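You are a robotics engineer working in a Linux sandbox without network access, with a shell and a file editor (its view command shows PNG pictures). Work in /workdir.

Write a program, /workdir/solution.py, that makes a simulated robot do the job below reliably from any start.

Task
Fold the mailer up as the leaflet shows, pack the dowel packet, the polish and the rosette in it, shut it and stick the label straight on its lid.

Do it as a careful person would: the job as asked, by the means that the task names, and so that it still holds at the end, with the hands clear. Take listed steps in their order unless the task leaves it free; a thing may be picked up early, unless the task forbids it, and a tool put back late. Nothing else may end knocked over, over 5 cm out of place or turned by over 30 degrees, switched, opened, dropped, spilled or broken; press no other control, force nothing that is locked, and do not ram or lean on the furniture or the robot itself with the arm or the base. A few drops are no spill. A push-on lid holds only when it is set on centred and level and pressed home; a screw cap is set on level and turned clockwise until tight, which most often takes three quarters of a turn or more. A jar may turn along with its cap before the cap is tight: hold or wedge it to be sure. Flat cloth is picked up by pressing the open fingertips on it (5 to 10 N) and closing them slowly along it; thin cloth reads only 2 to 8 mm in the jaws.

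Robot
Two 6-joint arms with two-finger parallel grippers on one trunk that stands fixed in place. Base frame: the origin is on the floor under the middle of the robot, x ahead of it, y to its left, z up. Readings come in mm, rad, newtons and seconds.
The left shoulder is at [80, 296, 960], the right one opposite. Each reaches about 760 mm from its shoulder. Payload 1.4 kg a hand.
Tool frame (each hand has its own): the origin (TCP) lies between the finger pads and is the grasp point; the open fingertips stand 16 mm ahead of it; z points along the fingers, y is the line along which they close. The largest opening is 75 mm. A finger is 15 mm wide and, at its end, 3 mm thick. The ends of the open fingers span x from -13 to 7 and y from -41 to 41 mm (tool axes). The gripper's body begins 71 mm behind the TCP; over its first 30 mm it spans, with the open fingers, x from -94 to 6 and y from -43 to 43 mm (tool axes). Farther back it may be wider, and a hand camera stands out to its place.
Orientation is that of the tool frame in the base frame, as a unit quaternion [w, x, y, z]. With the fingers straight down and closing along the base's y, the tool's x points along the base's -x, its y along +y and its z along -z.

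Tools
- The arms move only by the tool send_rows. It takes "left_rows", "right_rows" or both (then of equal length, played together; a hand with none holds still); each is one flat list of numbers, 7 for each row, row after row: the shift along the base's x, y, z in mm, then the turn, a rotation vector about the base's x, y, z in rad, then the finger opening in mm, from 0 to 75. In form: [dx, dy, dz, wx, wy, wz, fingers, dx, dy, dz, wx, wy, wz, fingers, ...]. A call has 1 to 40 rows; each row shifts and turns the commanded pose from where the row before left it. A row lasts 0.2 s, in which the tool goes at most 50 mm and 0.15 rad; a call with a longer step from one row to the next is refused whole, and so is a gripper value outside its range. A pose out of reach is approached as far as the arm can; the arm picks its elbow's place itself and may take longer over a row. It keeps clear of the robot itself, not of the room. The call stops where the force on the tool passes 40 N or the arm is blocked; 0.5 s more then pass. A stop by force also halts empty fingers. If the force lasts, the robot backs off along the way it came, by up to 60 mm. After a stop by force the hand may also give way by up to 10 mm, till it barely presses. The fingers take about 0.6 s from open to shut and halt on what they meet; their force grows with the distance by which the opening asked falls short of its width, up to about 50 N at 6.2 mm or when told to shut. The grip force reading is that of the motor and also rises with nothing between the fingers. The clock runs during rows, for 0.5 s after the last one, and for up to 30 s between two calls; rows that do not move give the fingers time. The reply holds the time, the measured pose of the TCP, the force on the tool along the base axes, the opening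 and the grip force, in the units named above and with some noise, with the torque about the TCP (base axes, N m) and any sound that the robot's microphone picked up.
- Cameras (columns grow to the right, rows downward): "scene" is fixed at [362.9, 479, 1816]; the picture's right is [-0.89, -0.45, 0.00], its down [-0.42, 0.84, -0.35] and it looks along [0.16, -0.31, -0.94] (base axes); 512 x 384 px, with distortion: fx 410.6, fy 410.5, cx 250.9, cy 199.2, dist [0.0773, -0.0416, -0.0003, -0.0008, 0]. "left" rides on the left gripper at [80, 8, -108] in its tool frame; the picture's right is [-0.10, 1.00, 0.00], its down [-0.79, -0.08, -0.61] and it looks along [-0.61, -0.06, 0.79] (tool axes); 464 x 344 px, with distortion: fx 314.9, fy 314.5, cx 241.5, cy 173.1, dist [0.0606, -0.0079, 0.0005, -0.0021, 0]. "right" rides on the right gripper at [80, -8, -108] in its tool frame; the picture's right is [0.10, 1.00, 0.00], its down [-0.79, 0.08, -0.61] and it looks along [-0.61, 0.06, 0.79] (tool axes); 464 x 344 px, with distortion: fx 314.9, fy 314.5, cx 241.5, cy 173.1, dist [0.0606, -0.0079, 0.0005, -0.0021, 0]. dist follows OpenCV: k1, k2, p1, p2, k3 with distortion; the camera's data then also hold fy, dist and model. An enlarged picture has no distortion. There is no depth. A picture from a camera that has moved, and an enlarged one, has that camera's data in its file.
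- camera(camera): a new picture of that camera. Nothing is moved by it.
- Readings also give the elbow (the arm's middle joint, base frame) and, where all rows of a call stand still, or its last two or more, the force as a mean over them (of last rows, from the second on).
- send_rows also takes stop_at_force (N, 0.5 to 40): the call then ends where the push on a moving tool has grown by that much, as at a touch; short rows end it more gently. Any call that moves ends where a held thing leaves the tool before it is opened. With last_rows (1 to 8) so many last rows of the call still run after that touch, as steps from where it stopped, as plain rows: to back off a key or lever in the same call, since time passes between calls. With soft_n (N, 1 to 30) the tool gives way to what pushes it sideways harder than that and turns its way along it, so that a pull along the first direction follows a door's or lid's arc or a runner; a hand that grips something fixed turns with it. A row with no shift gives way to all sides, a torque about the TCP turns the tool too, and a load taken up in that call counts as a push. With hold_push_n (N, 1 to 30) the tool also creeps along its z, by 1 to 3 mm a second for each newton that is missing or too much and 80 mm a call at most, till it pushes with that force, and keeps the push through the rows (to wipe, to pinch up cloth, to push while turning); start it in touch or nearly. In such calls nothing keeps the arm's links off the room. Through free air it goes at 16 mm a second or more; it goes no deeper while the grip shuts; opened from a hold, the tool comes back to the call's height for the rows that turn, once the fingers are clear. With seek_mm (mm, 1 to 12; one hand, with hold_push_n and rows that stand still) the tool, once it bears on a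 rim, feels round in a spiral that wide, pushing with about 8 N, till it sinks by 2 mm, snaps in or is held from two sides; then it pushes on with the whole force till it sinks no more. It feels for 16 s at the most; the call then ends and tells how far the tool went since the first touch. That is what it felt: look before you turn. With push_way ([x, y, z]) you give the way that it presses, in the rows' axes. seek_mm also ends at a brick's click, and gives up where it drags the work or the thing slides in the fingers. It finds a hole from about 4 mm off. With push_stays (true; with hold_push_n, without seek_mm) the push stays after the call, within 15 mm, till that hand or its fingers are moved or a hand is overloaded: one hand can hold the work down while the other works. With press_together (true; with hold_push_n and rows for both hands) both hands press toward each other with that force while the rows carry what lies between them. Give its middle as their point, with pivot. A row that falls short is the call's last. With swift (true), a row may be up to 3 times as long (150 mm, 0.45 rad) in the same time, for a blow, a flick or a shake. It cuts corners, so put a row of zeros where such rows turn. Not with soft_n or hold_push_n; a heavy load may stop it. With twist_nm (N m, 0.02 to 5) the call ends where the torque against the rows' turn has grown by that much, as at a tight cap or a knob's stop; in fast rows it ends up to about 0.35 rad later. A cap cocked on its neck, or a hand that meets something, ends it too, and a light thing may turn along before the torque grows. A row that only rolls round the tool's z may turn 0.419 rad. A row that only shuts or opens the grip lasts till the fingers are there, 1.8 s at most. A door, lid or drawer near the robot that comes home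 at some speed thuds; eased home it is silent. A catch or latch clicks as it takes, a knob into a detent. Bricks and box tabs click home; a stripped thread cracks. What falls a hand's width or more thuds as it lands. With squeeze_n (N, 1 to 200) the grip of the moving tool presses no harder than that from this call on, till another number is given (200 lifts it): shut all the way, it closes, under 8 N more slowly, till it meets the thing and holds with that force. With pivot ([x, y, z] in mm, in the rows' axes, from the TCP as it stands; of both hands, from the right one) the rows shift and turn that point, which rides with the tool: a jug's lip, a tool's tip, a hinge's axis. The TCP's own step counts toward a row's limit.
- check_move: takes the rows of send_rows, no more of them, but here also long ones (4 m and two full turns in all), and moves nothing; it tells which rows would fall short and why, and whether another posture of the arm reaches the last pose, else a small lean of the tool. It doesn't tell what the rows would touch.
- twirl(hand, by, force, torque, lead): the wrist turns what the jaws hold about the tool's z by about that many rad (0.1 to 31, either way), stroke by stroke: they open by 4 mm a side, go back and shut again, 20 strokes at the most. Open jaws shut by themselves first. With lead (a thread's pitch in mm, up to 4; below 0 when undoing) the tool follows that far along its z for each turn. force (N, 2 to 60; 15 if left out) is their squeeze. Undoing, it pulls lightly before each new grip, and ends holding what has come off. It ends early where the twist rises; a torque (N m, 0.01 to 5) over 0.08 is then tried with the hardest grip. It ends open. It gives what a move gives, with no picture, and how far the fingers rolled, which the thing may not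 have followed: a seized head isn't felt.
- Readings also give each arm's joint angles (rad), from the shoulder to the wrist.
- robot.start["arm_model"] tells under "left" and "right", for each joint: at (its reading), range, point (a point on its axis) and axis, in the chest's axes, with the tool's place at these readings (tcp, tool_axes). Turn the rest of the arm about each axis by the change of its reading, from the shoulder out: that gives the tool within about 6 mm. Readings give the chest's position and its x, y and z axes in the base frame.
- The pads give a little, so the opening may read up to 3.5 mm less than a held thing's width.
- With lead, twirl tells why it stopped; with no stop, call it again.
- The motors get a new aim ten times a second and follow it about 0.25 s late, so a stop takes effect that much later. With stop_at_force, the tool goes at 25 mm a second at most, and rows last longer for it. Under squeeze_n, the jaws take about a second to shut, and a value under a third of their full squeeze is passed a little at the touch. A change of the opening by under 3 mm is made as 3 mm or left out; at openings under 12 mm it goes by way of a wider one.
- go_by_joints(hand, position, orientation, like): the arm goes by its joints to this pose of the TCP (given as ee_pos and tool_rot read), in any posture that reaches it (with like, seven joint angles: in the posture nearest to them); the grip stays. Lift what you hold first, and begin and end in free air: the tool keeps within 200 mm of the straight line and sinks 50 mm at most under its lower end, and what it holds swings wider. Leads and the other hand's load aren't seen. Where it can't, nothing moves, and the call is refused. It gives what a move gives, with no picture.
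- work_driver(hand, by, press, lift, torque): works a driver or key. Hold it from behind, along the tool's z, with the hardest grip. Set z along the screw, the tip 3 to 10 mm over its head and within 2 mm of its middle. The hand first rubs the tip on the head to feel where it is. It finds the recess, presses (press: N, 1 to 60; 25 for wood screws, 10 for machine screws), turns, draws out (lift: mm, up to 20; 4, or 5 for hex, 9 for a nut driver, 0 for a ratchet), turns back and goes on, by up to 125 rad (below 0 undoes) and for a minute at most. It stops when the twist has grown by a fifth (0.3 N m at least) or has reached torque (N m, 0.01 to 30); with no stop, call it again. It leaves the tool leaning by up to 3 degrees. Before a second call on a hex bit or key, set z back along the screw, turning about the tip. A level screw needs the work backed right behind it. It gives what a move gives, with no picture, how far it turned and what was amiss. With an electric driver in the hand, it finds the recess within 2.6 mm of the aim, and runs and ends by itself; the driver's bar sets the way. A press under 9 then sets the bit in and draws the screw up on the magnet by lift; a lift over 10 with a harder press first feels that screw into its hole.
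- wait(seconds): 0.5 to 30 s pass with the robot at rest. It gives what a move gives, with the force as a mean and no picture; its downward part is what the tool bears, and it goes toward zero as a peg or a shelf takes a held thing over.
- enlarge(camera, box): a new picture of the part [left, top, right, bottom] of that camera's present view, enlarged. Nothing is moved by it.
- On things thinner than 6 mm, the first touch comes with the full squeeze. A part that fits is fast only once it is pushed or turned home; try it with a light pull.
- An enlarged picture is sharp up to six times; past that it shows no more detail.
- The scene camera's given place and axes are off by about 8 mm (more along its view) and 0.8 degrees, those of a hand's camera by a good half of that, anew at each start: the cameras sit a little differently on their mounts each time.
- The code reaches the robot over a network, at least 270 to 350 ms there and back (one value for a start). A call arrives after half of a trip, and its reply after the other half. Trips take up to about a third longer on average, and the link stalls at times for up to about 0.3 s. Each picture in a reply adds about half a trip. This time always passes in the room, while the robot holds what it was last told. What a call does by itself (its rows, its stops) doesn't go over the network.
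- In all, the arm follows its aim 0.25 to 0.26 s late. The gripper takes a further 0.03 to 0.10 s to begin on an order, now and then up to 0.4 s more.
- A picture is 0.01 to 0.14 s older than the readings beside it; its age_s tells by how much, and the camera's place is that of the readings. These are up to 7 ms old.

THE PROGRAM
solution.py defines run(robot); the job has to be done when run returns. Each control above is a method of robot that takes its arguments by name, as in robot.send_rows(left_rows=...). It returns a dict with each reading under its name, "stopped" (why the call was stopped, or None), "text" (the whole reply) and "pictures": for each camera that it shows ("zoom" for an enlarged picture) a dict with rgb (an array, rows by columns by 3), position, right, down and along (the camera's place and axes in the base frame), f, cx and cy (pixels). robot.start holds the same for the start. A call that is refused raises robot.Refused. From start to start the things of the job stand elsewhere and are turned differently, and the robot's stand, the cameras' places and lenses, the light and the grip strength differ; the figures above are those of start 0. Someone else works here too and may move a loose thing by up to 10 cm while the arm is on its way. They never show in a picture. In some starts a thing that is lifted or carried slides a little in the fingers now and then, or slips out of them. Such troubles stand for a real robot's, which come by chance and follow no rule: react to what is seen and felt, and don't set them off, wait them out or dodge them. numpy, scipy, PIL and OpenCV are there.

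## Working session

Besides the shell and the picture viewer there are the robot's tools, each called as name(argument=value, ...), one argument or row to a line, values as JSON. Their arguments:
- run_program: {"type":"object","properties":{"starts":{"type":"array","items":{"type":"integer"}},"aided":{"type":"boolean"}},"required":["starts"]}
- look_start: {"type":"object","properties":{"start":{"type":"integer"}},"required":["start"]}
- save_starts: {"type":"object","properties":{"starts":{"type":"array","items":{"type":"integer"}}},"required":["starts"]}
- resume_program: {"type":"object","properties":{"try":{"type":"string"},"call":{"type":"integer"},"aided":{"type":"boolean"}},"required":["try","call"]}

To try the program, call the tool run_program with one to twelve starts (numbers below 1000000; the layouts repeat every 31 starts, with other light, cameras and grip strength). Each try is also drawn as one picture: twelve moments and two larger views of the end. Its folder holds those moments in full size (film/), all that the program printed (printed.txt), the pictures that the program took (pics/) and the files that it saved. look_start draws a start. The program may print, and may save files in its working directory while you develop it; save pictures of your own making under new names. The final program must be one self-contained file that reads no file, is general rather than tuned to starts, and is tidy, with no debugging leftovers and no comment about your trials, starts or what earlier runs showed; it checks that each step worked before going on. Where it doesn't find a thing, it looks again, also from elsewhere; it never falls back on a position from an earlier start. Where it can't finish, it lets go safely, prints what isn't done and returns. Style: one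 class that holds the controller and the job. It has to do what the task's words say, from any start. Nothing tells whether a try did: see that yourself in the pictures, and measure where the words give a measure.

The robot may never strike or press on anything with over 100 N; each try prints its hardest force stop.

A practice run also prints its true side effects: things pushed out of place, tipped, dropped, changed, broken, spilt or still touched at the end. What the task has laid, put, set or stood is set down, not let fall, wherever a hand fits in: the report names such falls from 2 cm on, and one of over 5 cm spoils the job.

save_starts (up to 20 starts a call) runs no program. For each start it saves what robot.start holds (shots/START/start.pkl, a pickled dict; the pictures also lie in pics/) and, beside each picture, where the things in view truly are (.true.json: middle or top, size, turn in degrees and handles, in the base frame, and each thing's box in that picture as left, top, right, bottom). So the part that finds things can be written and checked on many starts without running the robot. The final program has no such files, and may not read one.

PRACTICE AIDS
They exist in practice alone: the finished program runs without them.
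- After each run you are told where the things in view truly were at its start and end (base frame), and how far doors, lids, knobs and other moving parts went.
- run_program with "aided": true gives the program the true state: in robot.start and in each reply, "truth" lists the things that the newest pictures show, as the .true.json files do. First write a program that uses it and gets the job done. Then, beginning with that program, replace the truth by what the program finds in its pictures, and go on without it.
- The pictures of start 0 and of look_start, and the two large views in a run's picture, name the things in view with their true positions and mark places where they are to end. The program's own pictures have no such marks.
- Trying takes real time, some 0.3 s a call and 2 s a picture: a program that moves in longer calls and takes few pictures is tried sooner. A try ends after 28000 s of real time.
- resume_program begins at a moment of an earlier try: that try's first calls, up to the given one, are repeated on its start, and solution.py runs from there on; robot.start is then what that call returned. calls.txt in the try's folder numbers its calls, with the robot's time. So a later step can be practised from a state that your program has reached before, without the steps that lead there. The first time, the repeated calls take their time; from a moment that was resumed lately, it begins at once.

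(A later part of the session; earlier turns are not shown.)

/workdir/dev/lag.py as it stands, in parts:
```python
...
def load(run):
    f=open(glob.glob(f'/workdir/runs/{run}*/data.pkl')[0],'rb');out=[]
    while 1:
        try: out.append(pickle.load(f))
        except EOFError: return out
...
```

```bash
cd /workdir; cat dev/base.py
```

```text
import numpy as np
import cv2
from scipy.ndimage import map_coordinates
from scipy.optimize import least_squares

HANDS = ("left", "right")
JOINTS = [0, 1, 3, 4, 5, 6]
TABLE = 740.0
CARD = 3.0
TIP = np.array([-1.0, 0.0, 16.0])
DOWN = np.diag([-1.0, 1.0, -1.0])
FRICTION = np.radians([0.33, 1.2, 0.9, 0.85, 0.75, 0.7])
DEADBAND = np.radians([0.05, 0.05, 0.07, 0.1, 0.1, 0.3])
PLAY = np.radians([0.2, 0.08, 0.05, 0.06, 0.1, 0.09])
STIFFNESS = np.array([80.0, 80.0, 80.0, 40.0, 40.0, 40.0]) * 1000
ARM_PRIOR = np.r_[0.015, 0.03, 0.03, 0.04, 0.04, 0.05, [10.0] * 3, 0.006, 0.012, 0.005, [4.5] * 3, [0.007] * 3,
                  0.002, 0.002, 0.01, [3.0] * 4]

OUTLINE = [(0, -93), (5.2, -94.4), (9.1, -98.2), (10.5, -103.8), (89.5, -103.8), (89.5, -101.8), (111, -100.4),
           (135.5, -85.8), (135.5, -58.3), (131.5, -54), (89.5, -54), (89.5, -51.6), (93, -51.6), (100, -52.6),
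           (146, -52.6), (146, -48.8), (202, -45.7), (202, -9), (204.4, -8), (204.4, 8), (202, 9), (202, 45.7),
           (146, 48.8), (146, 52.4), (100, 52.4), (93, 51.6), (89.5, 51.6), (89.5, 54.7), (131.5, 54.7),
           (135.7, 58.5), (135.7, 86), (111, 100.6), (89.5, 102.3), (89.5, 104.3), (82, 104.3), (82, 107),
           (88.5, 108.3), (96.5, 112), (104.5, 118.5), (112, 127.5), (125.4, 149.5), (125.4, 182.5), (82.5, 197.5),
           (82.5, 204), (77, 204), (77, 229.5), (75.6, 237), (70.7, 245.3), (63, 250.2), (55, 251.7), (0, 251.7)]
SLOT = [(83.6, -10.7), (83.6, 10.7), (88, 10.7), (88, -10.7), (83.6, -10.7)]


def vec(*a):
    return np.array(a, float)


def unit(v):
    return v / np.linalg.norm(v)


def exp(v):
    return cv2.Rodrigues(np.asarray(v, float))[0]


def log(R):
    w = 0.5 * vec(R[2, 1] - R[1, 2], R[0, 2] - R[2, 0], R[1, 0] - R[0, 1])
    s, c = np.linalg.norm(w), 0.5 * (np.trace(R) - 1)
    if s < 1e-4:
        return w if c > 0 else cv2.Rodrigues(R)[0].ravel()
    return w * np.arctan2(s, c) / s


def rx(deg):
    return exp([np.radians(deg), 0, 0])


def ry(deg):
    return exp([0, np.radians(deg), 0])


def rz(deg):
    return exp([0, 0, np.radians(deg)])


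def cross(a, b):
    return np.stack([a[..., 1] * b[..., 2] - a[..., 2] * b[..., 1], a[..., 2] * b[..., 0] - a[..., 0] * b[..., 2],
                     a[..., 0] * b[..., 1] - a[..., 1] * b[..., 0]], -1)


def quat_matrix(q):
    q = unit(np.array(q, float))
    s = np.linalg.norm(q[1:])
    return exp(q[1:] * 2 * np.arctan2(s, q[0]) / max(s, 1e-12))


def camera_axes(pic):
    u, _, vt = np.linalg.svd(np.array([pic["right"], pic["down"], pic["along"]], float).T)
    return u @ vt


def pixel(d, pic):
    """Pixels of points given in the camera's own axes."""
    z = np.maximum(d[..., 2], 1.0)
    x, y = d[..., 0] / z, d[..., 1] / z
    k = pic.get("dist", np.zeros(5))
    r2 = np.minimum(x * x + y * y, 2.0)
    m = 1 + k[0] * r2 + k[1] * r2 * r2
    return np.stack([pic["f"] * (x * m + 2 * k[2] * x * y + k[3] * (r2 + 2 * x * x)) + pic["cx"],
                     pic.get("fy", pic["f"]) * (y * m + k[2] * (r2 + 2 * y * y) + 2 * k[3] * x * y) + pic["cy"]], -1)


def cardness(rgb):
    f = rgb.astype(np.float32)
    return cv2.GaussianBlur(1.25 * f[..., 0] - f[..., 2], (0, 0), 0.7)


def outline_points(step=4.0):
    """Points along the flat blank's upper edges with their outward normals."""
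    points, normals = [], []
    for poly in (np.array(OUTLINE, float), np.array(SLOT, float)):
        for a, b in zip(poly[:-1], poly[1:]):
            length = np.linalg.norm(b - a)
            if length < 5:
                continue
            n, t = max(1, int((length - 3) / step)), (b - a) / length
            for u in (np.arange(n) + 0.5) / n * (length - 3) + 1.5:
                for s in (1, -1):
                    points.append([s * (a[0] + t[0] * u), a[1] + t[1] * u, CARD])
                    normals.append([s * t[1], -t[0], 0])
    return np.array(points), np.array(normals)


class Failure(Exception):
    """A step that could not be done."""


class Base:
    def __init__(self, robot):
        self.robot = robot
        self.now = robot.start
        self.scene = robot.start["pictures"]["scene"]
        self.scene_fix = np.zeros(6)
        self.chain, self.mount, self.fix, self.aim, self.band, self.grip, self.way = {}, {}, {}, {}, {}, {}, {}
        self.apex, self.command = {}, {}
        self.sightings, self.places = [], []
        for hand in HANDS:
            model = robot.start["arm_model"][hand]
            lift = vec(*robot.start["chest position"]).round(-1)
            axes = np.array(model["axis"], float)[JOINTS]
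            u, _, vt = np.linalg.svd(np.array(model["tool_axes"], float).T)
            self.chain[hand] = dict(at=np.array(model["at"])[JOINTS], range=np.array(model["range"])[JOINTS],
                                    point=np.array(model["point"])[JOINTS] + lift,
                                    axis=axes / np.linalg.norm(axes, axis=1)[:, None],
                                    tcp=np.array(model["tcp"]) + lift, R=u @ vt)
            self.fix[hand] = np.zeros(len(ARM_PRIOR))
            self.aim[hand] = self.joints(hand)
            self.band[hand] = np.array([-FRICTION, FRICTION])
            self.way[hand] = np.zeros(6)
            self.grip[hand] = 75.0
            self.command[hand] = self.aim[hand].copy()
            p, R = self.forward(hand, self.aim[hand])[:2]
            pic = robot.start["pictures"][hand]
            self.mount[hand] = (R.T @ (pic["position"] - p), R.T @ camera_axes(pic))

    # ---- kinematics

    def forward(self, hand, q):
        """TCP pose by the motors' model, with the joints' points and axes."""
        c = self.chain[hand]
        R, t, points, axes = np.eye(3), np.zeros(3), [], []
        for point, axis, turn in zip(c["point"], c["axis"], q - c["at"]):
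            points.append(R @ point + t)
            axes.append(R @ axis)
            R = R @ exp(axis * turn)
            t = points[-1] - R @ point
        return R @ c["tcp"] + t, R @ c["R"], np.array(points), np.array(axes)

    def true_pose(self, hand, q, fix=None):
        """Fingertip pose with the calibration applied, and its Jacobian."""
        fix = self.fix[hand] if fix is None else fix
        p, R, points, axes = self.forward(hand, q + fix[:6])
        arm = p + R @ vec(-40, 0, -120) - points[1:4]
        sag = fix[18:21] * (arm[:, 0] * axes[1:4, 1] - arm[:, 1] * axes[1:4, 0]) / 100
        move = (cross(axes[1:4], p - points[1:4]) * sag[:, None]).sum(0)
        bones = np.diff(points[:5], axis=0)
        move += fix[21:25] @ (bones / np.linalg.norm(bones, axis=1)[:, None])
        tilt, middle = exp(fix[9:12]), vec(450, 150, TABLE)
        R = tilt @ exp(sag @ axes[1:4]) @ R
        tip = tilt @ (p + move - middle) + middle + fix[6:9] + R @ TIP
        return tip, R, np.vstack([cross(axes, p + R @ TIP - points).T, axes.T])

    def inverse(self, hand, tip, R, q, margin=0.05):
        """Joint angles for a true fingertip pose, and by how much they miss it (mm)."""
        weight = vec(1, 1, 1, 120, 120, 120)
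        low, high = self.chain[hand]["range"].T + [[margin], [-margin]]
        low[2] += 0.2
        for _ in range(40):
            p1, R1, J = self.true_pose(hand, q)
            e = np.r_[tip - p1, log(R @ R1.T)] * weight
            if np.linalg.norm(e) < 0.05:
                break
            J = J * weight[:, None]
            step = np.linalg.solve(J.T @ J + 10 * np.eye(6), J.T @ e)
            new = np.clip(q + step * min(1.0, 0.4 / np.abs(step).max()), low, high)
            if np.abs(new - q).max() < 1e-5:
                break
            q = new
        return q, np.linalg.norm(e)

    def joints(self, hand):
        """The motors' angles, steadied with the reading of the TCP."""
        q = np.array(self.now[hand + "_joint angles"], float)[JOINTS]
        p, _, points, axes = self.forward(hand, q)
        J = cross(axes, p - points).T
        return q + J.T @ np.linalg.solve(J @ J.T + 200 ** 2 * np.eye(3), self.now[hand + "_ee_pos"] - p)

    def links(self, hand):
        return self.joints(hand) - PLAY * self.way[hand]

    def pose(self, hand):
        return self.true_pose(hand, self.links(hand))[:2]

    def goal(self, hand):
        return self.true_pose(hand, self.aim[hand])[:2]

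    def camera_pose(self, hand, q, fix=None):
        fix = self.fix[hand] if fix is None else fix
        tip, R, _ = self.true_pose(hand, q, fix)
        place, axes = self.mount[hand]
        return tip + R @ (place + fix[12:15] - TIP), R @ axes @ exp(fix[15:18])

    # ---- motion

    def call(self, name, **args):
        reply = getattr(self.robot, name)(**args)
        if "left_ee_pos" in reply:
            self.now = reply
        return reply

    def play(self, plans, **options):
        """Send lists of (commanded joint angles, opening), one list for each hand."""
        count = max(len(plan) for plan in plans.values())
        for first in range(0, count, 40):
            args = {}
            for hand, plan in plans.items():
                rows = []
                p0, R0 = self.forward(hand, self.command[hand])[:2]
                for i in range(first, min(count, first + 40)):
                    self.command[hand], self.grip[hand] = plan[min(i, len(plan) - 1)]
                    p1, R1 = self.forward(hand, self.command[hand])[:2]
                    rows += [*(p1 - p0), *log(R1 @ R0.T), self.grip[hand]]
                    p0, R0 = p1, R1
                args[hand + "_rows"] = [float(v) for v in rows]
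            reply = self.call("send_rows", **args, **options)
            if reply["stopped"]:
                for hand in plans:
                    self.command[hand] = self.joints(hand)
                    self.aim[hand] = self.links(hand)
                return reply
        return reply

    def track(self, hand, path):
        """Commands that take the joints along (angles, opening, force), ahead of their friction."""
        plan, last, (low, high) = [], self.command[hand], self.band[hand]
        at = self.links(hand)
        lead = np.clip(last - at, low - PLAY, high + PLAY)
        for q, grip, force in path:
            change = q - at
            moves = np.abs(change) > DEADBAND
            self.way[hand] = np.where(moves, np.sign(change), self.way[hand])
            lead = np.where(moves, np.where(change > 0, high + PLAY, low - PLAY), lead)
            steps = [np.where(moves, q, at) + lead]
            if force is not None:
                give = self.true_pose(hand, q)[2][:3].T @ force / STIFFNESS
                hold = (high + low) / 2 + (high - low) / 2 * np.tanh(give / 0.005)
                steps = [q + give + np.where(np.abs(q - self.aim[hand]) > 4e-4, lead, hold)]
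            if not plan and np.abs(steps[0] - q + self.aim[hand] - last).max() > 0.01:
                steps.insert(0, steps[0] - q + self.aim[hand])
            for step in steps:
                (p0, R0), (p1, R1) = self.forward(hand, last)[:2], self.forward(hand, step)[:2]
                n = int(max(np.linalg.norm(p1 - p0) / 46, np.linalg.norm(log(R1 @ R0.T)) / 0.135)) + 1
                plan += [(last + (step - last) * (i + 1) / n, grip) for i in range(n)]
                last = step
            at, self.aim[hand] = np.where(moves, q, at), q
        return plan

    def learn_friction(self, hand, before):
        """After a move through free air, the joints' lags show their friction here."""
        q = self.joints(hand)
        lag, way = self.command[hand] - q, self.way[hand]
        for side, s in enumerate((-1, 1)):
            edge = self.band[hand][side]
            shown = (way == s) & ((np.abs(q - before) > 0.002) | (s * lag > s * edge))
            edge[shown] = s * np.clip(s * lag, 0.3 * FRICTION, 1.7 * FRICTION)[shown]

    def trace(self, hand, stops, step):
        """Joint path along straight lines through stops of (tip, axes, opening, force); None keeps a value."""
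        q, grip, path = self.aim[hand], self.grip[hand], []
        p0, R0 = self.goal(hand)
        for stop in stops:
            p1, R1, opening, force = (*stop, None, None, None)[:4]
            p1, R1 = p0 if p1 is None else np.asarray(p1, float), R0 if R1 is None else R1
            turn = log(R1 @ R0.T)
            n = int(max(np.linalg.norm(p1 - p0) / step, np.linalg.norm(turn) / min(0.12, step / 120))) + 1
            start, grip = grip, grip if opening is None else float(opening)
            for u in (np.arange(n) + 1) / n:
                q, miss = self.inverse(hand, p0 + (p1 - p0) * u, exp(turn * u) @ R0, q)
                if miss > 3:
                    raise Failure(f"the {hand} hand cannot reach {np.round(p1)}")
                path.append((q, start + (grip - start) * u, force))
            p0, R0 = p1, R1
        return path

    def move(self, hand, *stops, step=20.0, exact=None, rest=0, **options):
        return self.move_both({hand: stops}, step, exact, rest, **options)

    def move_both(self, stops, step=20.0, exact=None, rest=0, **options):
        """With exact (mm), the move ends in free air and is repeated till the tips are that near."""
        before = {hand: self.joints(hand) for hand in stops}
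        paths = {hand: self.trace(hand, way, step) for hand, way in stops.items()}
        plans = {hand: self.track(hand, path) for hand, path in paths.items()}
        reply = self.play({hand: plan + plan[-1:] * (3 if exact else rest) for hand, plan in plans.items()}, **options)
        for again in (True, True, True, False) if exact and not reply["stopped"] else ():
            plans = {}
            for hand in before:
                self.learn_friction(hand, before[hand])
                (p, R), (goal, axes) = self.pose(hand), self.goal(hand)
                if again and np.linalg.norm(np.r_[p - goal, 50 * log(R @ axes.T)]) > exact:
                    plan = self.track(hand, [(self.aim[hand], self.grip[hand], None)])
                    plans[hand] = plan + plan[-1:] * 2
            before = {hand: self.joints(hand) for hand in plans}
            if plans:
                self.play(plans)
        return reply

    def swing(self, hand, q, grip=None):
        """Go by the joints to these angles."""
        q0, grip = self.aim[hand], self.grip[hand] if grip is None else grip
        n = int(np.abs(q - q0).max() / 0.07) + 1
        path = [(q0 + (q - q0) * (i + 1) / n, grip, None) for i in range(n)]
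        plan = self.track(hand, path)
        return self.play({hand: plan + plan[-1:]})

    def hop(self, hand, tip, R, grip=None, *_):
        q, miss = self.inverse(hand, tip, R, self.aim[hand])
        if miss > 3:
            q, miss = self.inverse(hand, tip, R, self.chain[hand]["at"])
        if miss > 3:
            raise Failure(f"the {hand} hand cannot reach {np.round(tip)}")
        return self.swing(hand, q, grip)

    def radial(self, hand, tip, tilt, roll):
        d = tip - self.chain[hand]["point"][0]
        return rz(np.degrees(np.arctan2(d[1], d[0]))) @ ry(-tilt) @ rz(roll) @ DOWN

    # ---- pictures and calibration

    def look(self, hand):
        pic = self.call("camera", camera=hand)["pictures"][hand]
        pic["hand"], pic["q"] = hand, self.links(hand)
        pic["opening"] = self.now[hand + "_gripper_width"]
        pic["at"], pic["R"] = self.camera_pose(hand, pic["q"])
        return pic

    def scene_pose(self, fix=None):
        fix = self.scene_fix if fix is None else fix
        return self.scene["position"] + fix[:3], camera_axes(self.scene) @ exp(fix[3:])

    def zoom(self, point, width):
        """An enlarged scene picture that spans about this many mm round a point."""
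        at, R = self.scene_pose()
        u, v = pixel((point - at) @ R, self.scene)
        rows, cols = self.scene["rgb"].shape[:2]
        w = np.clip(width * self.scene["f"] / np.linalg.norm(point - at), cols / 6, cols)
        h = w * rows / cols
        u, v = np.clip(u, w / 2, cols - w / 2), np.clip(v, h / 2, rows - h / 2)
        box = [int(u - w / 2), int(v - h / 2), int(u + w / 2), int(v + h / 2)]
        pic = self.call("enlarge", camera="scene", box=box)["pictures"]["zoom"]
        pic["hand"], pic["at"], pic["R"] = None, at, R
        return pic

    def finger_mask(self, pic, grow=7):
        """Where a hand's own fingers stand in its camera's picture."""
        mask = np.zeros(pic["rgb"].shape[:2], np.uint8)
        if pic["hand"] is None:
            return mask
        fix, (place, axes) = self.fix[pic["hand"]], self.mount[pic["hand"]]
        profile = [(-8, 3, 17), (-28, 7, -11), (-53, 19, -41), (-92, 27, -58), (-92, 27, -65)]
        for s in (1, -1):
            for pair in zip(profile[:-1], profile[1:]):
                corners = [(x, s * (pic["opening"] / 2 + y), z) for back, thick, z in pair
                           for x in (6, back) for y in (0, thick)]
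                uv = pixel((corners - place - fix[12:15]) @ axes @ exp(fix[15:18]), pic)
                cv2.fillConvexPoly(mask, cv2.convexHull(uv.astype(np.int32)), 1)
        mask[int(pic["cy"] + 0.37 * pic["f"]):] = 1
        grow = grow if pic["hand"] in self.apex else 15
        return cv2.dilate(mask, cv2.getStructuringElement(cv2.MORPH_ELLIPSE, (2 * grow + 1,) * 2))

    def fit_flat(self, pic, place, reaches=(30, 20, 12, 8, 5, 3, 2, 2), prior=(20, 0.08)):
        """The camera's pose relative to the flat blank, from the blank's outline."""
        P, N = outline_points()
        M = rz(place[2])
        at = at0 = M.T @ (pic["at"] - vec(place[0], place[1], TABLE))
        R = R0 = M.T @ pic["R"]
        image, mask = cardness(pic["rgb"]), self.finger_mask(pic)
        rows, cols = image.shape
        hold = np.diag([prior[0] ** -2] * 3 + [prior[1] ** -2] * 3)
        for reach in reaches:
            d = (P - at) @ R
            uv = pixel(d, pic)
            t = pixel((P + 0.5 * cross(N, vec(0, 0, 1)) - at) @ R, pic) - uv
            n = np.c_[t[:, 1], -t[:, 0]] / (np.linalg.norm(t, axis=1)[:, None] + 1e-9)
            n *= np.sign(((pixel((P + 0.5 * N - at) @ R, pic) - uv) * n).sum(1))[:, None]
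            seen = (d[:, 2] > 30) & (uv > 3).all(1) & (uv < (cols - 4, rows - 4)).all(1)
            seen[seen] = mask[uv[seen, 1].astype(int), uv[seen, 0].astype(int)] == 0
            k = np.flatnonzero(seen)
            if len(k) < 30:
                return None
            s = np.arange(-reach - 1, reach + 1.01, 0.5)
            Q = (uv[k, None] + s[:, None] * n[k, None]).T[::-1].swapaxes(1, 2)
            v = map_coordinates(image, Q, order=1, mode="nearest")
            g = (v[:, :-4] - v[:, 4:]) * (1 - map_coordinates(mask, Q, order=0, mode="nearest")[:, 2:-2])
            s = s[2:-2]
            j = np.argmax(g * np.exp(-0.5 * (s / reach) ** 2), 1).clip(1, len(s) - 2)
            a, b, c = (g[np.arange(len(k)), j + i] for i in (-1, 0, 1))
            offset = s[j] + 0.5 * np.clip(0.5 * (a - c) / np.minimum(a - 2 * b + c, -1e-3), -1, 1)
            k, offset = k[b > 10], offset[b > 10]
            if len(k) < 30:
                return None
            target = uv[k] + offset[:, None] * n[k]
            for _ in range(5):
                d = (P[k] - at) @ R
                u0 = pixel(d, pic)
                e = ((target - u0) * n[k]).sum(1)
                moves = [-axis for axis in np.eye(3)] + [-cross(axis, d) for axis in np.eye(3)]
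                J = np.stack([((pixel(d + 1e-5 * m, pic) - u0) * n[k]).sum(1) / 1e-5 for m in moves], 1)
                w = 0.25 / (1 + (e / max(0.4, reach / 5)) ** 2) / max(0.5, reach / 3) ** 2
                H = J.T @ (J * w[:, None])
                x = np.linalg.solve(H + hold, J.T @ (w * e) - hold @ np.r_[R.T @ (at - at0), log(R0.T @ R)])
                at, R = at + R @ x[:3], R @ exp(x[3:])
        spread = np.linalg.inv(H + np.diag([1e-3] * 3 + [10.0] * 3))
        return dict(at=at, R=R, spread=spread, hits=int((np.abs(e) < 1).sum()), seen=int(seen.sum()))

    def sight(self, pic, **options):
        """Add a picture of the flat blank to the calibration's data."""
        fit = self.fit_flat(pic, self.places[-1], **options)
        if fit is None or fit["hits"] < max(50, (0.7 if pic["hand"] else 0.4) * fit["seen"]):
            return False
        slack = [0.5 ** 2] * 3 + [0.002 ** 2] * 3 if pic["hand"] else [0.1 ** 2] * 3 + [1e-4 ** 2] * 3
        weight = np.linalg.cholesky(np.linalg.inv(fit["spread"] + np.diag(slack))).T
        self.sightings.append(dict(hand=pic["hand"], q=pic.get("q"), at=fit["at"], R=fit["R"], weight=weight,
                                   place=len(self.places) - 1))
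        return True

    def find_apexes(self, hand, pics):
        """The two fingertips' pixels, from pictures in which card lies behind them."""
        image = np.sort([cardness(pic["rgb"]) for pic in pics], 0)[-1]
        place, axes = self.mount[hand]
        found = []
        for s in (1, -1):
            point = vec(4, s * (pics[0]["opening"] / 2 + 1.3), 16)
            u, v = pixel((point - place) @ axes, pics[0]).astype(int)
            patch = cv2.resize(image[v - 30:v + 40, u - 30:u + 30], None, fx=4, fy=4, interpolation=cv2.INTER_CUBIC)
            low, high = np.percentile(patch, [3, 60])
            count, labels, stats, _ = cv2.connectedComponentsWithStats((patch < (low + high) / 2).astype(np.uint8))
            if count < 2:
                return
            ys, xs = np.nonzero(labels == 1 + np.argmax(stats[1:, cv2.CC_STAT_AREA]))
            top = ys < ys.min() + 10
            if ys.min() == 0 or np.ptp(xs[top]) > 50:
                return
            found.append((point, vec(u - 30 + (xs[top].mean() + 0.5) / 4 - 0.5, v - 30 + ys.min() / 4 - 0.5)))
        self.apex[hand] = (found, {k: v for k, v in pics[0].items() if k != "rgb"})

    def calibrate(self):
        """Fit both arms' errors, the cameras' mounts and the blank's places to all sightings."""
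        n = len(ARM_PRIOR)
        scale = np.r_[ARM_PRIOR, ARM_PRIOR, [9.0] * 3, [0.012] * 3, [100.0, 100.0, 30.0] * len(self.places)]
        centre = np.r_[np.zeros(2 * n + 6), np.ravel(self.places)]
        centre[[10, n + 10]] = -0.022
        centre[21:25] = centre[n + 21:n + 25] = [-5, 0, -2, -3]

        def misfit(y):
            x = centre + y * scale
            fixes, places = {"left": x[:n], "right": x[n:2 * n]}, x[2 * n + 6:].reshape(-1, 3)
            out = [y]
            for s in self.sightings:
                if s["hand"]:
                    at, R = self.camera_pose(s["hand"], s["q"], fixes[s["hand"]])
                else:
                    at, R = self.scene_pose(x[2 * n:2 * n + 6])
                px, py, yaw = places[s["place"]]
                M = rz(yaw)
                e = s["weight"] @ np.r_[s["R"].T @ (M.T @ (at - vec(px, py, TABLE)) - s["at"]), log(s["R"].T @ M.T @ R)]
                out.append(e / (1 + e @ e / 30) ** 0.25)
            for hand, (found, pic) in self.apex.items():
                place, axes = self.mount[hand]
                for point, uv in found:
                    d = (point - place - fixes[hand][12:15]) @ axes @ exp(fixes[hand][15:18])
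                    out.append((pixel(d, pic) - uv) / 0.4)
            return np.concatenate(out)

        start = np.r_[self.fix["left"], self.fix["right"], self.scene_fix, np.ravel(self.places)]
        fit = least_squares(misfit, (start - centre) / scale, diff_step=None, max_nfev=8, xtol=1e-3, ftol=1e-3)
        x = centre + fit.x * scale
        self.fix, self.scene_fix = {"left": x[:n], "right": x[n:2 * n]}, x[2 * n:2 * n + 6]
        self.places = list(x[2 * n + 6:].reshape(-1, 3))
        return fit.cost

    def survey(self, hand, count):
        """Photograph the flat blank from varied postures of this hand."""
        rng = np.random.default_rng(len(self.sightings))
        x, y, yaw = self.places[-1]
        M, origin, views = rz(yaw), vec(x, y, TABLE), []
        P = outline_points(8)[0] @ M.T + origin
        lens = self.robot_lens(hand)
        for _ in range(4000):
            a = rng.uniform(0, 360)
            R = rz(a) @ ry(rng.uniform(0, 45)) @ rz(rng.uniform(-150, 150) - a) @ DOWN
            tip = origin + M @ vec(rng.uniform(-170, 170), rng.uniform(-90, 130), rng.uniform(110, 170))
            at, axes = tip + R @ (self.mount[hand][0] - TIP), R @ self.mount[hand][1]
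            if min(at[2], (tip + R @ vec(-94, 0, -80))[2]) < TABLE + 140 or axes[2, 2] > -0.6:
                continue
            uv = pixel((P - at) @ axes, lens)
            if ((uv > 0).all(1) & (uv < (2 * lens["cx"], 1.1 * lens["cy"])).all(1)).sum() < 45:
                continue
            q, miss = self.inverse(hand, tip, R, self.aim[hand], margin=0.15)
            if miss < 1 and q[2] > 0.45:
                views.append(q)
            if len(views) == 5 * count:
                break
        chosen = views[:1]
        while len(chosen) < min(count, len(views)):
            chosen.append(max(views, key=lambda q: min(np.linalg.norm((q - c) * [2, 2, 1, 1, 1, 0.6]) for c in chosen)))
        pics = []
        for q in sorted(chosen, key=lambda q: q[5]):
            q0 = self.aim[hand]
            lowest = min(self.true_pose(hand, q0 + (q - q0) * u)[0][2] for u in np.linspace(0, 1, 8))
            if lowest < TABLE + 100:
                self.swing(hand, (q0 + q) / 2 - [0, 0.3, 0, 0, 0, 0], 75)
            self.swing(hand, q, 75)
            pics.append(self.look(hand))
            if self.sight(pics[-1]) and len(pics) == 2:
                self.calibrate()
        self.find_apexes(hand, pics)
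        return self.calibrate()

    def robot_lens(self, hand):
        return self.robot.start["pictures"][hand]
```

```bash
cd /workdir; cat dev/dev.py; cat dev/mont.py; cat solution.py
```

```text
import pickle,json,sys,os,time,traceback
from base import *
def fmt(x):
    if isinstance(x,(np.ndarray,float,np.floating)): return np.round(x,1).tolist()
    return x
def truepose(T):
    loc={'mailer':(0,0),'mailer back wall':(0,78.2),'mailer front wall':(0,-77.8),'mailer lid':(0,154.4)}
    for s,n in((1,'right'),(-1,'left')):
        for k,v in{'back ear':(112,76.7),'front ear':(112.2,-76.6),'inner wall':(178.8,0),'outer wall':(120,0),'wall top':(149.8,0),'lid wing':(101,155.4)}.items():loc[f'mailer {n} {k}']=(s*v[0],v[1])
    T=[t for t in T if t['name'] in loc and t['centre'][2]<743]
    a=np.array([complex(*loc[t['name']]) for t in T]);b=np.array([complex(*t['centre'][:2]) for t in T])
    z=((b-b.mean())*np.conj(a-a.mean())).sum();z/=abs(z);o=b.mean()-z*a.mean();return vec(o.real,o.imag,np.degrees(np.angle(z)))
class Dev:
    """mix-in: logging, marks, resume"""
    def __init__(s,robot,resume=None):
        f=open('log.txt','w')
        if resume:
            import glob
            s.__dict__.update(pickle.load(open(glob.glob(f'/workdir/runs/{resume[0]}*/st_{resume[1]}.pkl')[0],'rb')));s.robot=robot
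            if not hasattr(s,'band'): s.band={h:np.array([-FRICTION,FRICTION]) for h in HANDS}
        else:
            s.n=0;s.truth={};s.t0=robot.start;super().__init__(robot);s.upd(robot.start)
        s.f=f
    def robot_lens(s,h): return s.t0['pictures'][h]
    def upd(s,r):
        if r.get('truth'): s.fresh=[t['name'] for t in r['truth']]
        for t in r.get('truth') or []: s.truth[t['name']]=t
    def say(s,*a): print(f'[{s.n}]',*map(fmt,a),file=s.f,flush=True)
    def mark(s,name=''):
        pickle.dump({k:v for k,v in s.__dict__.items() if k not in('robot','f')},open(f'st_{s.n}.pkl','wb'));s.say('MARK',name)
    def call(s,name,**k):
        r=super().call(name,**k);s.n+=1;s.upd(r)
        if r.get('stopped'): s.say('STOPPED',r['stopped'])
        for l in r['text'].split('\n'):
            if name=='send_rows' and not l.startswith(('time','left','right','chest')): s.say('TEXT',l[:200])
        if name=='send_rows':
            with open('data.pkl','ab') as f: pickle.dump(dict(n=s.n,cmd=dict(s.command),aim=dict(s.aim),q={h:s.joints(h) for h in HANDS},r={a:v for a,v in r.items() if a.startswith(('left_','right_','time','stopped'))}),f)
        return r
    def save(s,pic,name):
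        cv2.imwrite(name+'.png',pic['rgb'][:,:,::-1]);pickle.dump(dict(pic,truth={n:s.truth[n] for n in getattr(s,'fresh',[])},poses={h:(*s.pose(h),s.now[h+'_gripper_width'],s.links(h)) for h in HANDS}),open(name+'.pic','wb'))
    def angles(s):
        return ' '.join(''.join(w[0] for w in t['name'].split()[1:])+'='+str(int(t['now'])) for t in s.truth.values() if 'now' in t and t['now'] and t['name'] in s.fresh)
    def st(s,h,tag=''):
        p,R=s.pose(h);g,G=s.goal(h);x,y,a=s.places[-1];M=rz(a)
        s.say(tag,h[0],'tipM',M.T@(p-vec(x,y,TABLE)),'err',M.T@(p-g),'rerr',np.degrees(np.linalg.norm(log(R@G.T))),'F',M.T@s.now[h+'_wrist_force'],'g',s.now[h+'_gripper_width'])
    def W(s,p,R=None,g=None,F=None):
        x,y,a=s.places[-1];M=rz(a)
        return (None if p is None else vec(x,y,TABLE)+M@vec(*p),None if R is None else M@R,g,None if F is None else M@vec(*F))
    def snap(s,name,p=(0,0,20),w=330):
        s.save(s.zoom(s.W(p)[0],w),name);s.say(name,s.angles())
    def hsnap(s,h,name):
        s.save(s.look(h),name);s.say(name,s.angles())
import sys,cv2,numpy as np,glob,os
# mont.py run pattern cols width
d=sorted(glob.glob('/workdir/runs/*'))[-1] if sys.argv[1]=='-' else glob.glob(f'/workdir/runs/{sys.argv[1]}*')[0]
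fs=[f for p in sys.argv[2].split(',') for f in sorted(glob.glob(d+'/'+p+'.png'))];n=int(sys.argv[3]);w=int(sys.argv[4])
ims=[]
for f in fs:
    i=cv2.resize(cv2.imread(f),(w,w*3//4),interpolation=cv2.INTER_AREA if w<464 else cv2.INTER_CUBIC)
    i=(255*(i/255.)**.75).astype(np.uint8)
    cv2.putText(i,os.path.basename(f)[:-4],(3,14),0,.5,(0,255,255),1);ims.append(i)
while len(ims)%n: ims.append(ims[0]*0)
cv2.imwrite('/workdir/pics/a.png',np.vstack([np.hstack(ims[i:i+n]) for i in range(0,len(ims),n)]))
print(d,len(fs))
import sys; sys.path.insert(0,'/workdir/dev')
from dev import *
class J(Dev,Base): pass
def run(robot):
    b=J(robot,('009',44))
    def where(tag):
        b.save(b.look('left'),tag);t=b.truth['mailer inside'];p,R=b.pose('left');a=t['yaw']
        b.say(tag,t['top'],a,'tip',p,'in M',rz(a).T@(p-t['top']),'yaw rel',np.degrees(np.arctan2(R[1,0],R[0,0]))-a,b.now['left_wrist_force'],b.now['left_moment']*10)
    p=b.W((-30,10,3))[0];R=rz(-70)@DOWN
    b.hop('left',p+[0,0,100],R,75);b.move('left',(p+[0,0,10],),exact=1);b.move('left',(p,),step=4);where('d0')
    for i,(d,a,F) in enumerate([((-60,20,0),0,4),((-100,20,0),30,4),((-100,20,0),60,7),((-100,20,0),108,7),((-100,60,0),108,2),((-100,20,0),90,2)]):
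        b.move('left',(None,None,None,vec(0,0,-F)),(p+d,rz(a)@R,None,vec(0,0,-F)),step=8,rest=2);b.say('goal',p+d,a);where(f'd{i+1}')
    b.move('left',(b.goal('left')[0]+[0,0,60],));where('d9')
```

```bash
cd /workdir; python3 -c "
import pickle,numpy as np
np.set_printoptions(precision=3,suppress=True)
s=pickle.load(open('shots/0/start.pkl','rb'))
for h in ('left','right'):
    m=s['arm_model'][h]
    for k in m: print(h,k,np.array(m[k]) if not isinstance(m[k],str) else m[k])
print([k for k in s]); print({k:(v if k!='rgb' else v.shape) for k,v in s['pictures']['scene'].items()})
"; cat dev/lib.py; cat dev/vis.py | head -120
```

```text
left at [0.199 0.118 0.    1.674 1.346 1.568 0.193]
left range [[-2.583  3.019]
 [-1.536  2.059]
 [ 0.     0.   ]
 [ 0.035  3.054]
 [-1.536  1.536]
 [ 0.035  3.107]
 [-2.059  2.059]]
left point [[ 60.  300.  -40.9]
 [ 79.6 296.    0. ]
 [ 79.6 296.    0. ]
 [110.1 289.8 262.2]
 [357.3 239.9 267. ]
 [396.3 232.  193.2]
 [357.7 239.7 157.7]]
left axis [[ 0.     0.    -1.   ]
 [ 0.198  0.98   0.   ]
 [ 0.     0.     0.   ]
 [ 0.198  0.98   0.   ]
 [ 0.198  0.98   0.   ]
 [ 0.98  -0.198  0.004]
 [-0.003  0.004  1.   ]]
left slides [False False False False False False False]
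left tcp [314.1 239.5  26.6]
left tool_axes [[-1.     0.007 -0.003]
 [ 0.007  1.    -0.004]
 [ 0.003 -0.004 -1.   ]]
right at [0.574 0.324 0.    1.415 1.402 1.566 0.558]
right range [[-2.583  3.019]
 [-1.536  2.059]
 [ 0.     0.   ]
 [ 0.035  3.054]
 [-1.536  1.536]
 [ 0.035  3.107]
 [-2.059  2.059]]
right point [[  60.  -300.   -40.9]
 [  76.8 -289.1    0. ]
 [  76.8 -289.1    0. ]
 [ 147.3 -243.5  250.3]
 [ 358.5 -106.8  268.6]
 [ 391.7  -85.3  194.7]
 [ 358.5 -106.6  159.3]]
right axis [[ 0.     0.     1.   ]
 [-0.543  0.84   0.   ]
 [ 0.     0.     0.   ]
 [-0.543  0.84   0.   ]
 [-0.543  0.84   0.   ]
 [-0.84  -0.543 -0.001]
 [-0.002  0.005 -1.   ]]
right slides [False False False False False False False]
right tcp [ 314.3 -106.7   28.4]
right tool_axes [[-1.    -0.016  0.001]
 [-0.016  1.     0.005]
 [-0.002  0.005 -1.   ]]
['stopped', 'text', 'time', 'left_ee_pos', 'left_tool_rot', 'left_wrist_force', 'left_moment', 'left_gripper_width', 'left_grip_force', 'left_joint angles', 'left_elbow', 'right_ee_pos', 'right_tool_rot', 'right_wrist_force', 'right_moment', 'right_gripper_width', 'right_grip_force', 'right_joint angles', 'right_elbow', 'chest position', 'chest axes', 'pictures', 'arm_model']
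{'position': array([ 362.9,  479. , 1816. ]), 'right': array([-0.893, -0.45 ,  0.   ]), 'down': array([-0.422,  0.838, -0.347]), 'along': array([ 0.156, -0.31 , -0.938]), 'f': 410.6, 'cx': 250.9, 'cy': 199.2, 'fy': 410.5, 'dist': array([ 0.077, -0.042, -0.   , -0.001,  0.   ]), 'model': 'radial', 'age_s': 0.09, 'rgb': (384, 512, 3)}
import numpy as np, os, json, time, pickle, cv2
from scipy.spatial.transform import Rotation as Rot
def q2R(q): return Rot.from_quat([q[1],q[2],q[3],q[0]]).as_matrix()
def R2q(R):
    q=Rot.from_matrix(R).as_quat(); return [q[3],q[0],q[1],q[2]]
def rv(v): return Rot.from_rotvec(np.asarray(v,float)).as_matrix()
def lg(R): return Rot.from_matrix(R).as_rotvec()
def Rx(d): return rv([np.radians(d),0,0])
def Ry(d): return rv([0,np.radians(d),0])
def Rz(d): return rv([0,0,np.radians(d)])
DOWN=np.diag([-1.,1,-1])
def A(*a): return np.array(a,float)
def camR(c): return np.array([c['right'],c['down'],c['along']],float).T
def camK(c): return np.array([[c['f'],0,c['cx']],[0,c.get('fy',c['f']),c['cy']],[0,0,1.]])
def camD(c): return np.array(c.get('dist',np.zeros(5)),float)
def proj(P,c):
    P=np.asarray(P,float); d=(P.reshape(-1,3)-c['position'])@camR(c)
    uv,_=cv2.projectPoints(d,np.zeros(3),np.zeros(3),camK(c),camD(c))
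    return uv.reshape(P.shape[:-1]+(2,))
def unproj(uv,c,z):
    uv=np.asarray(uv,float); n=cv2.undistortPoints(uv.reshape(-1,1,2),camK(c),camD(c)).reshape(-1,2)
    d=np.c_[n,np.ones(len(n))]@camR(c).T; p=np.array(c['position'],float)
    return (p+d*((z-p[2])/d[:,2:3])).reshape(uv.shape[:-1]+(3,))
def loadpic(f):
    c=json.load(open(f[:-4]+'.json')); c['rgb']=cv2.imread(f)[:,:,::-1].copy(); c['position']=np.array(c['position']); return c
class Kin:
    def __init__(s,m):
        k=[0,1,3,4,5,6]
        s.at=np.array(m['at'])[k]; s.rng=np.array(m['range'])[k]; s.pt=np.array(m['point'])[k]+[0,0,960]; s.ax=np.array(m['axis'])[k]
        s.ax/=np.linalg.norm(s.ax,axis=1)[:,None]
        s.p=np.array(m['tcp'])+[0,0,960]; s.R=Rot.from_matrix(np.array(m['tool_axes']).T).as_matrix()
    def fk(s,q,full=False):
        R=np.eye(3);t=np.zeros(3);P=[];X=[]
        for i in range(6):
            P.append(R@s.pt[i]+t);X.append(R@s.ax[i])
            a=q[i]-s.at[i];k=s.ax[i];K=np.array([[0,-k[2],k[1]],[k[2],0,-k[0]],[-k[1],k[0],0]])
            Q=np.eye(3)+np.sin(a)*K+(1-np.cos(a))*K@K
            t=t+R@(s.pt[i]-Q@s.pt[i]);R=R@Q
        p=R@s.p+t;R=R@s.R
        if not full: return p,R
        P=np.array(P);X=np.array(X)
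        return p,R,np.vstack([np.cross(X,p-P).T,X.T]),P
    def ik(s,p,R,q=None,n=60):
        q=s.at.copy() if q is None else np.array(q,float)
        W=np.r_[1,1,1,200,200,200.]
        for _ in range(n):
            p1,R1,J,_=s.fk(q,True);e=np.r_[p-p1,lg(R@R1.T)]*W
            if np.linalg.norm(e)<.05:break
            J=J*W[:,None];d=np.linalg.solve(J.T@J+25*np.eye(6),J.T@e);d*=min(1,.4/np.abs(d).max())
            q=np.clip(q+d,s.rng[:,0],s.rng[:,1])
        return q,np.linalg.norm(e)
class Bot:
    def __init__(s,robot,resume=None):
        s.rb=robot;s.r=robot.start;s.n=0;s.f=open('log.txt','w');s.truth={}
        s.cmd={h:[np.array(s.r[h+'_ee_pos'],float),q2R(s.r[h+'_tool_rot']),75.] for h in('left','right')} if not resume else None
        s.mem={}
        if resume:
            d=pickle.load(open(f'/workdir/runs/{resume[0]}/st_{resume[1]}.pkl','rb'));s.cmd=d['cmd'];s.n=resume[1];s.mem=d['mem'];s.r=d['r'];s.truth=d['truth']
        else: s.mem['start']={k:v for k,v in robot.start.items()}
        s.kin={h:Kin(s.mem['start']['arm_model'][h]) for h in('left','right')}
        s.upd(robot.start)
    def upd(s,r):
        for t in r.get('truth') or []: s.truth[t['name']]=t
        if 'left_ee_pos' in r: s.r=r
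    def log(s,*a):
        print(f'[{s.n}]',*[np.round(x,1).tolist() if isinstance(x,(np.ndarray,float)) else x for x in a],file=s.f,flush=True)
    def mark(s,name=''):
        pickle.dump(dict(cmd=s.cmd,mem=s.mem,r=s.r,truth=s.truth),open(f'st_{s.n}.pkl','wb'));s.log('MARK',name)
    def call(s,name,**k):
        r=getattr(s.rb,name)(**k);s.n+=1;s.upd(r)
        if name=='send_rows':
            with open('data.pkl','ab') as f: pickle.dump(dict(n=s.n,cmd={h:list(v) for h,v in s.cmd.items()},k={a:v for a,v in k.items() if 'rows' not in a},r={a:v for a,v in r.items() if a.startswith(('left_','right_','time','stopped'))}),f)
        if r.get('stopped'): s.log('STOPPED',r['stopped'])
        for l in r['text'].split('\n'):
            if 'sound' in l or 'hear' in l: s.log('SOUND',l)
        return r
    def pos(s,h): return np.array(s.r[h+'_ee_pos'],float)
    def rot(s,h): return q2R(s.r[h+'_tool_rot'])
    def force(s,h): return np.array(s.r[h+'_wrist_force'],float)
    def q(s,h): return np.array(s.r[h+'_joint angles'],float)[[0,1,3,4,5,6]]
    def rows(s,h,way,v=30,w=.12):
        p,R,g=s.cmd[h];out=[]
        for wp in way:
            p1=p if wp[0] is None else np.array(wp[0],float);R1=R if len(wp)<2 or wp[1] is None else wp[1];g1=g if len(wp)<3 or wp[2] is None else wp[2]
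            d=p1-p;a=lg(R1@R.T);n=max(1,int(np.ceil(max(np.linalg.norm(d)/v,np.linalg.norm(a)/w)-1e-6)),wp[3] if len(wp)>3 else 1)
            out+=[list(d/n)+list(a/n)+[float(g1)]]*n;p,R,g=p1,R1,g1
        s.cmd[h]=[p,R,g];return out
    def go(s,left=None,right=None,v=30,w=.12,**k):
        rows={h:s.rows(h,way,v,w) for h,way in(('left',left),('right',right)) if way}
        n=max(map(len,rows.values()))
        for h in rows: rows[h]+=[[0]*6+[float(s.cmd[h][2])]]*(n-len(rows[h]))
        for i in range(0,n,40):
            r=s.call('send_rows',**{h+'_rows':[float(x) for row in v_[i:i+40] for x in row] for h,v_ in rows.items()},**k)
            if r['stopped']:
                for h in rows: s.cmd[h][:2]=s.pos(h),s.rot(h)
                break
        return r
    def mv(s,h,*way,**k): return s.go(**{h:list(way)},**k)
    def pic(s,cam,name=None):
        c=s.call('camera',camera=cam)['pictures'][cam]
        if name: s.save(c,name)
        return c
    def save(s,c,name):
        cv2.imwrite(name+'.png',c['rgb'][:,:,::-1]);json.dump({k:(v.tolist() if isinstance(v,np.ndarray) else v) for k,v in c.items() if k!='rgb'}|{'read':{k:v for k,v in s.r.items() if k.startswith(('left_','right_'))}},open(name+'.json','w'))
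    def zoom(s,p,mm,name=None):
        c=s.mem['start']['pictures']['scene'];u,v=proj(p,c);w=max(86,mm*c['f']/np.linalg.norm(p-c['position']))
        u=np.clip(u,w/2,512-w/2);v=np.clip(v,w*3/8,384-w*3/8)
        c=s.call('enlarge',camera='scene',box=[int(u-w/2),int(v-w*3/8),int(u+w/2),int(v+w*3/8)])['pictures']['zoom']
        if name: s.save(c,name)
        return c
    def angles(s,r=None):
        T=s.truth.values() if r is None else r['truth']
        return {''.join(w[0] for w in t['name'].split()[1:]):int(t['now']) for t in T if 'now' in t}
    def st(s,h,tag=''):
        s.log(tag,h[0],'p',s.pos(h),'err',s.pos(h)-s.cmd[h][0],'rerr',np.degrees(lg(s.rot(h)@s.cmd[h][1].T)),'F',s.force(h),'g',s.r[h+'_gripper_width'])
from lib import *
from scipy.ndimage import map_coordinates
HALF=[(0,-93),(5.2,-94.4),(9.1,-98.2),(10.5,-103.8),(89.5,-103.8),(89.5,-101.8),(111,-100.3),(135.3,-85.8),(135.3,-58.3),(131.5,-54.3),(89.5,-54.3),(89.5,-51.6),(93,-51.6),(100,-52.8),(146,-52.8),(146,-48.8),(202,-45.7),(202,-9),(205,-8),(205,8),(202,9),(202,45.7),(146,48.8),(146,52.8),(100,52.8),(93,51.6),(89.5,51.6),(89.5,54.3),(131.5,54.3),(135.3,58.3),(135.3,86),(111,100.8),(89.5,102.5),(89.5,104.6),(82,104.6),(82,107),(88.5,108.3),(96.5,112),(104.5,118.5),(112,127.5),(125.5,149.5),(125.5,182.5),(82.5,197.5),(82.5,204),(77,204),(77,229.5),(75.6,237),(70.7,245.3),(63,250.2),(55,251.7),(0,251.7)]
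SLOT=[(83.6,-10.7),(83.6,10.7),(88,10.7),(88,-10.7),(83.6,-10.7)]
def samples(step=4):
    P=[];N=[];I=[]
    for j,poly in enumerate((HALF,SLOT)):
        poly=np.array(poly,float)
        for i,(a,b) in enumerate(zip(poly[:-1],poly[1:])):
            L=np.linalg.norm(b-a)
            if L<5: continue
            n=max(1,int((L-3)/step));t=(b-a)/L
            for u in (np.arange(n)+.5)/n*(L-3)+1.5:
                for s in(1,-1):P.append([s*(a+t*u)[0],(a+t*u)[1],3]);N.append([s*t[1],-t[0],0]);I.append(j*100+i)
    return np.array(P),np.array(N),np.array(I)
def pj(d,c):
    x=d[...,0]/d[...,2];y=d[...,1]/d[...,2];k=camD(c);r2=np.minimum(x*x+y*y,2);m=1+k[0]*r2+k[1]*r2*r2
    return np.stack([c['f']*(x*m+2*k[2]*x*y+k[3]*(r2+2*x*x))+c['cx'],c.get('fy',c['f'])*(y*m+k[2]*(r2+2*y*y)+2*k[3]*x*y)+c['cy']],-1)
def cardness(rgb):
    f=rgb.astype('f4');return cv2.GaussianBlur(f[...,0]-f[...,2]+.25*f[...,0],(0,0),.7)
def hand_mask(c,g):
    read=c['read'];h=c['hand'];R=q2R(read[h+'_tool_rot']);p=np.array(read[h+'_ee_pos'])
    m=np.zeros(c['rgb'].shape[:2],'u1')
    for s in(1,-1):
        prof=[(6,-8,0,3,17),(6,-28,0,7,-11),(6,-53,0,19,-41),(6,-92,0,27,-58),(6,-92,0,27,-65)]
        for a,b in zip(prof[:-1],prof[1:]):
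            V=np.array([(x,s*(g/2+y),q[4]) for q in(a,b) for x in q[:2] for y in q[2:4]])
            uv=pj((V@R.T+p-c['position'])@camR(c),c);cv2.fillConvexPoly(m,cv2.convexHull(uv.astype('i4')),1)
    m[285:]=1
    return cv2.dilate(m,cv2.getStructuringElement(cv2.MORPH_ELLIPSE,(31,31)))
def fit(c,Rc,pc,mask,ranges=(30,20,12,8,5,3,2,2),prior=(20,.08)):
    """Rc,pc: camera pose in the blank's frame"""
    P,N,I=samples();F=cardness(c['rgb']);H,W=F.shape;R0,p0=Rc,pc
    for rg in ranges:
        d=(P-pc)@Rc;uv=pj(d,c);t=pj((P+np.cross(N,[0,0,.5])-pc)@Rc,c)-uv;n=np.c_[t[:,1],-t[:,0]];n/=np.linalg.norm(n,axis=1)[:,None]
        n*=np.sign(((pj((P+.5*N-pc)@Rc,c)-uv)*n).sum(1))[:,None]
        ok=(d[:,2]>30)&(uv[:,0]>3)&(uv[:,0]<W-4)&(uv[:,1]>3)&(uv[:,1]<H-4)
        ok[ok]=mask[uv[ok,1].astype(int),uv[ok,0].astype(int)]==0
        k=np.where(ok)[0];s=np.arange(-rg-1,rg+1.01,.5);Q=uv[k,None]+s[:,None]*n[k,None]
        v=map_coordinates(F,[Q[...,1],Q[...,0]],order=1,mode='nearest');mk=map_coordinates(mask,[Q[...,1],Q[...,0]],order=0,mode='nearest')
        g=(v[:,:-4]-v[:,4:])*(1-mk[:,2:-2]);s=s[2:-2];j=np.argmax(g*np.exp(-.5*(s/rg)**2),1).clip(1,len(s)-2);r=np.arange(len(k))
        a,b,cc=g[r,j-1],g[r,j],g[r,j+1];off=s[j]+.5*np.clip(.5*(a-cc)/np.minimum(a-2*b+cc,-1e-3),-1,1);good=b>12
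        k=k[good];off=off[good];tgt=uv[k]+off[:,None]*n[k]
        for it in range(5):
            d=(P[k]-pc)@Rc;u0=pj(d,c);e=((tgt-u0)*n[k]).sum(1)
            J=np.stack([((pj(d+dd,c)-u0)*n[k]).sum(1)/h for dd,h in [(-.01*np.eye(3)[i],.01) for i in range(3)]+[(-1e-4*np.cross(np.eye(3)[i],d),1e-4) for i in range(3)]],1)
            w=1/(1+(e/max(.4,rg/5))**2)/max(.5,rg/3)**2/4;Pm=np.diag([1/prior[0]**2]*3+[1/prior[1]**2]*3)
            Hs=J.T@(J*w[:,None]);x=np.linalg.solve(Hs+Pm,J.T@(w*e)-Pm@np.r_[Rc.T@(pc-p0),lg(R0.T@Rc)])
            pc=pc+Rc@x[:3];Rc=Rc@rv(x[3:])
    return Rc,pc,dict(n=int((abs(e)<1).sum()),tot=int(ok.sum()),rms=float(np.median(abs(e))),H=Hs,I=I[k],e=e,scale=d[:,2]/c['f'],P=P[k])
def draw(c,Rc,pc):
    im=cv2.resize(c['rgb'],None,fx=2,fy=2);d=(samples()[0]-pc)@Rc
    for u in pj(d[d[:,2]>30],c): cv2.circle(im,(int(u[0]*2+.5),int(u[1]*2+.5)),1,(255,0,0),-1)
    return im
```

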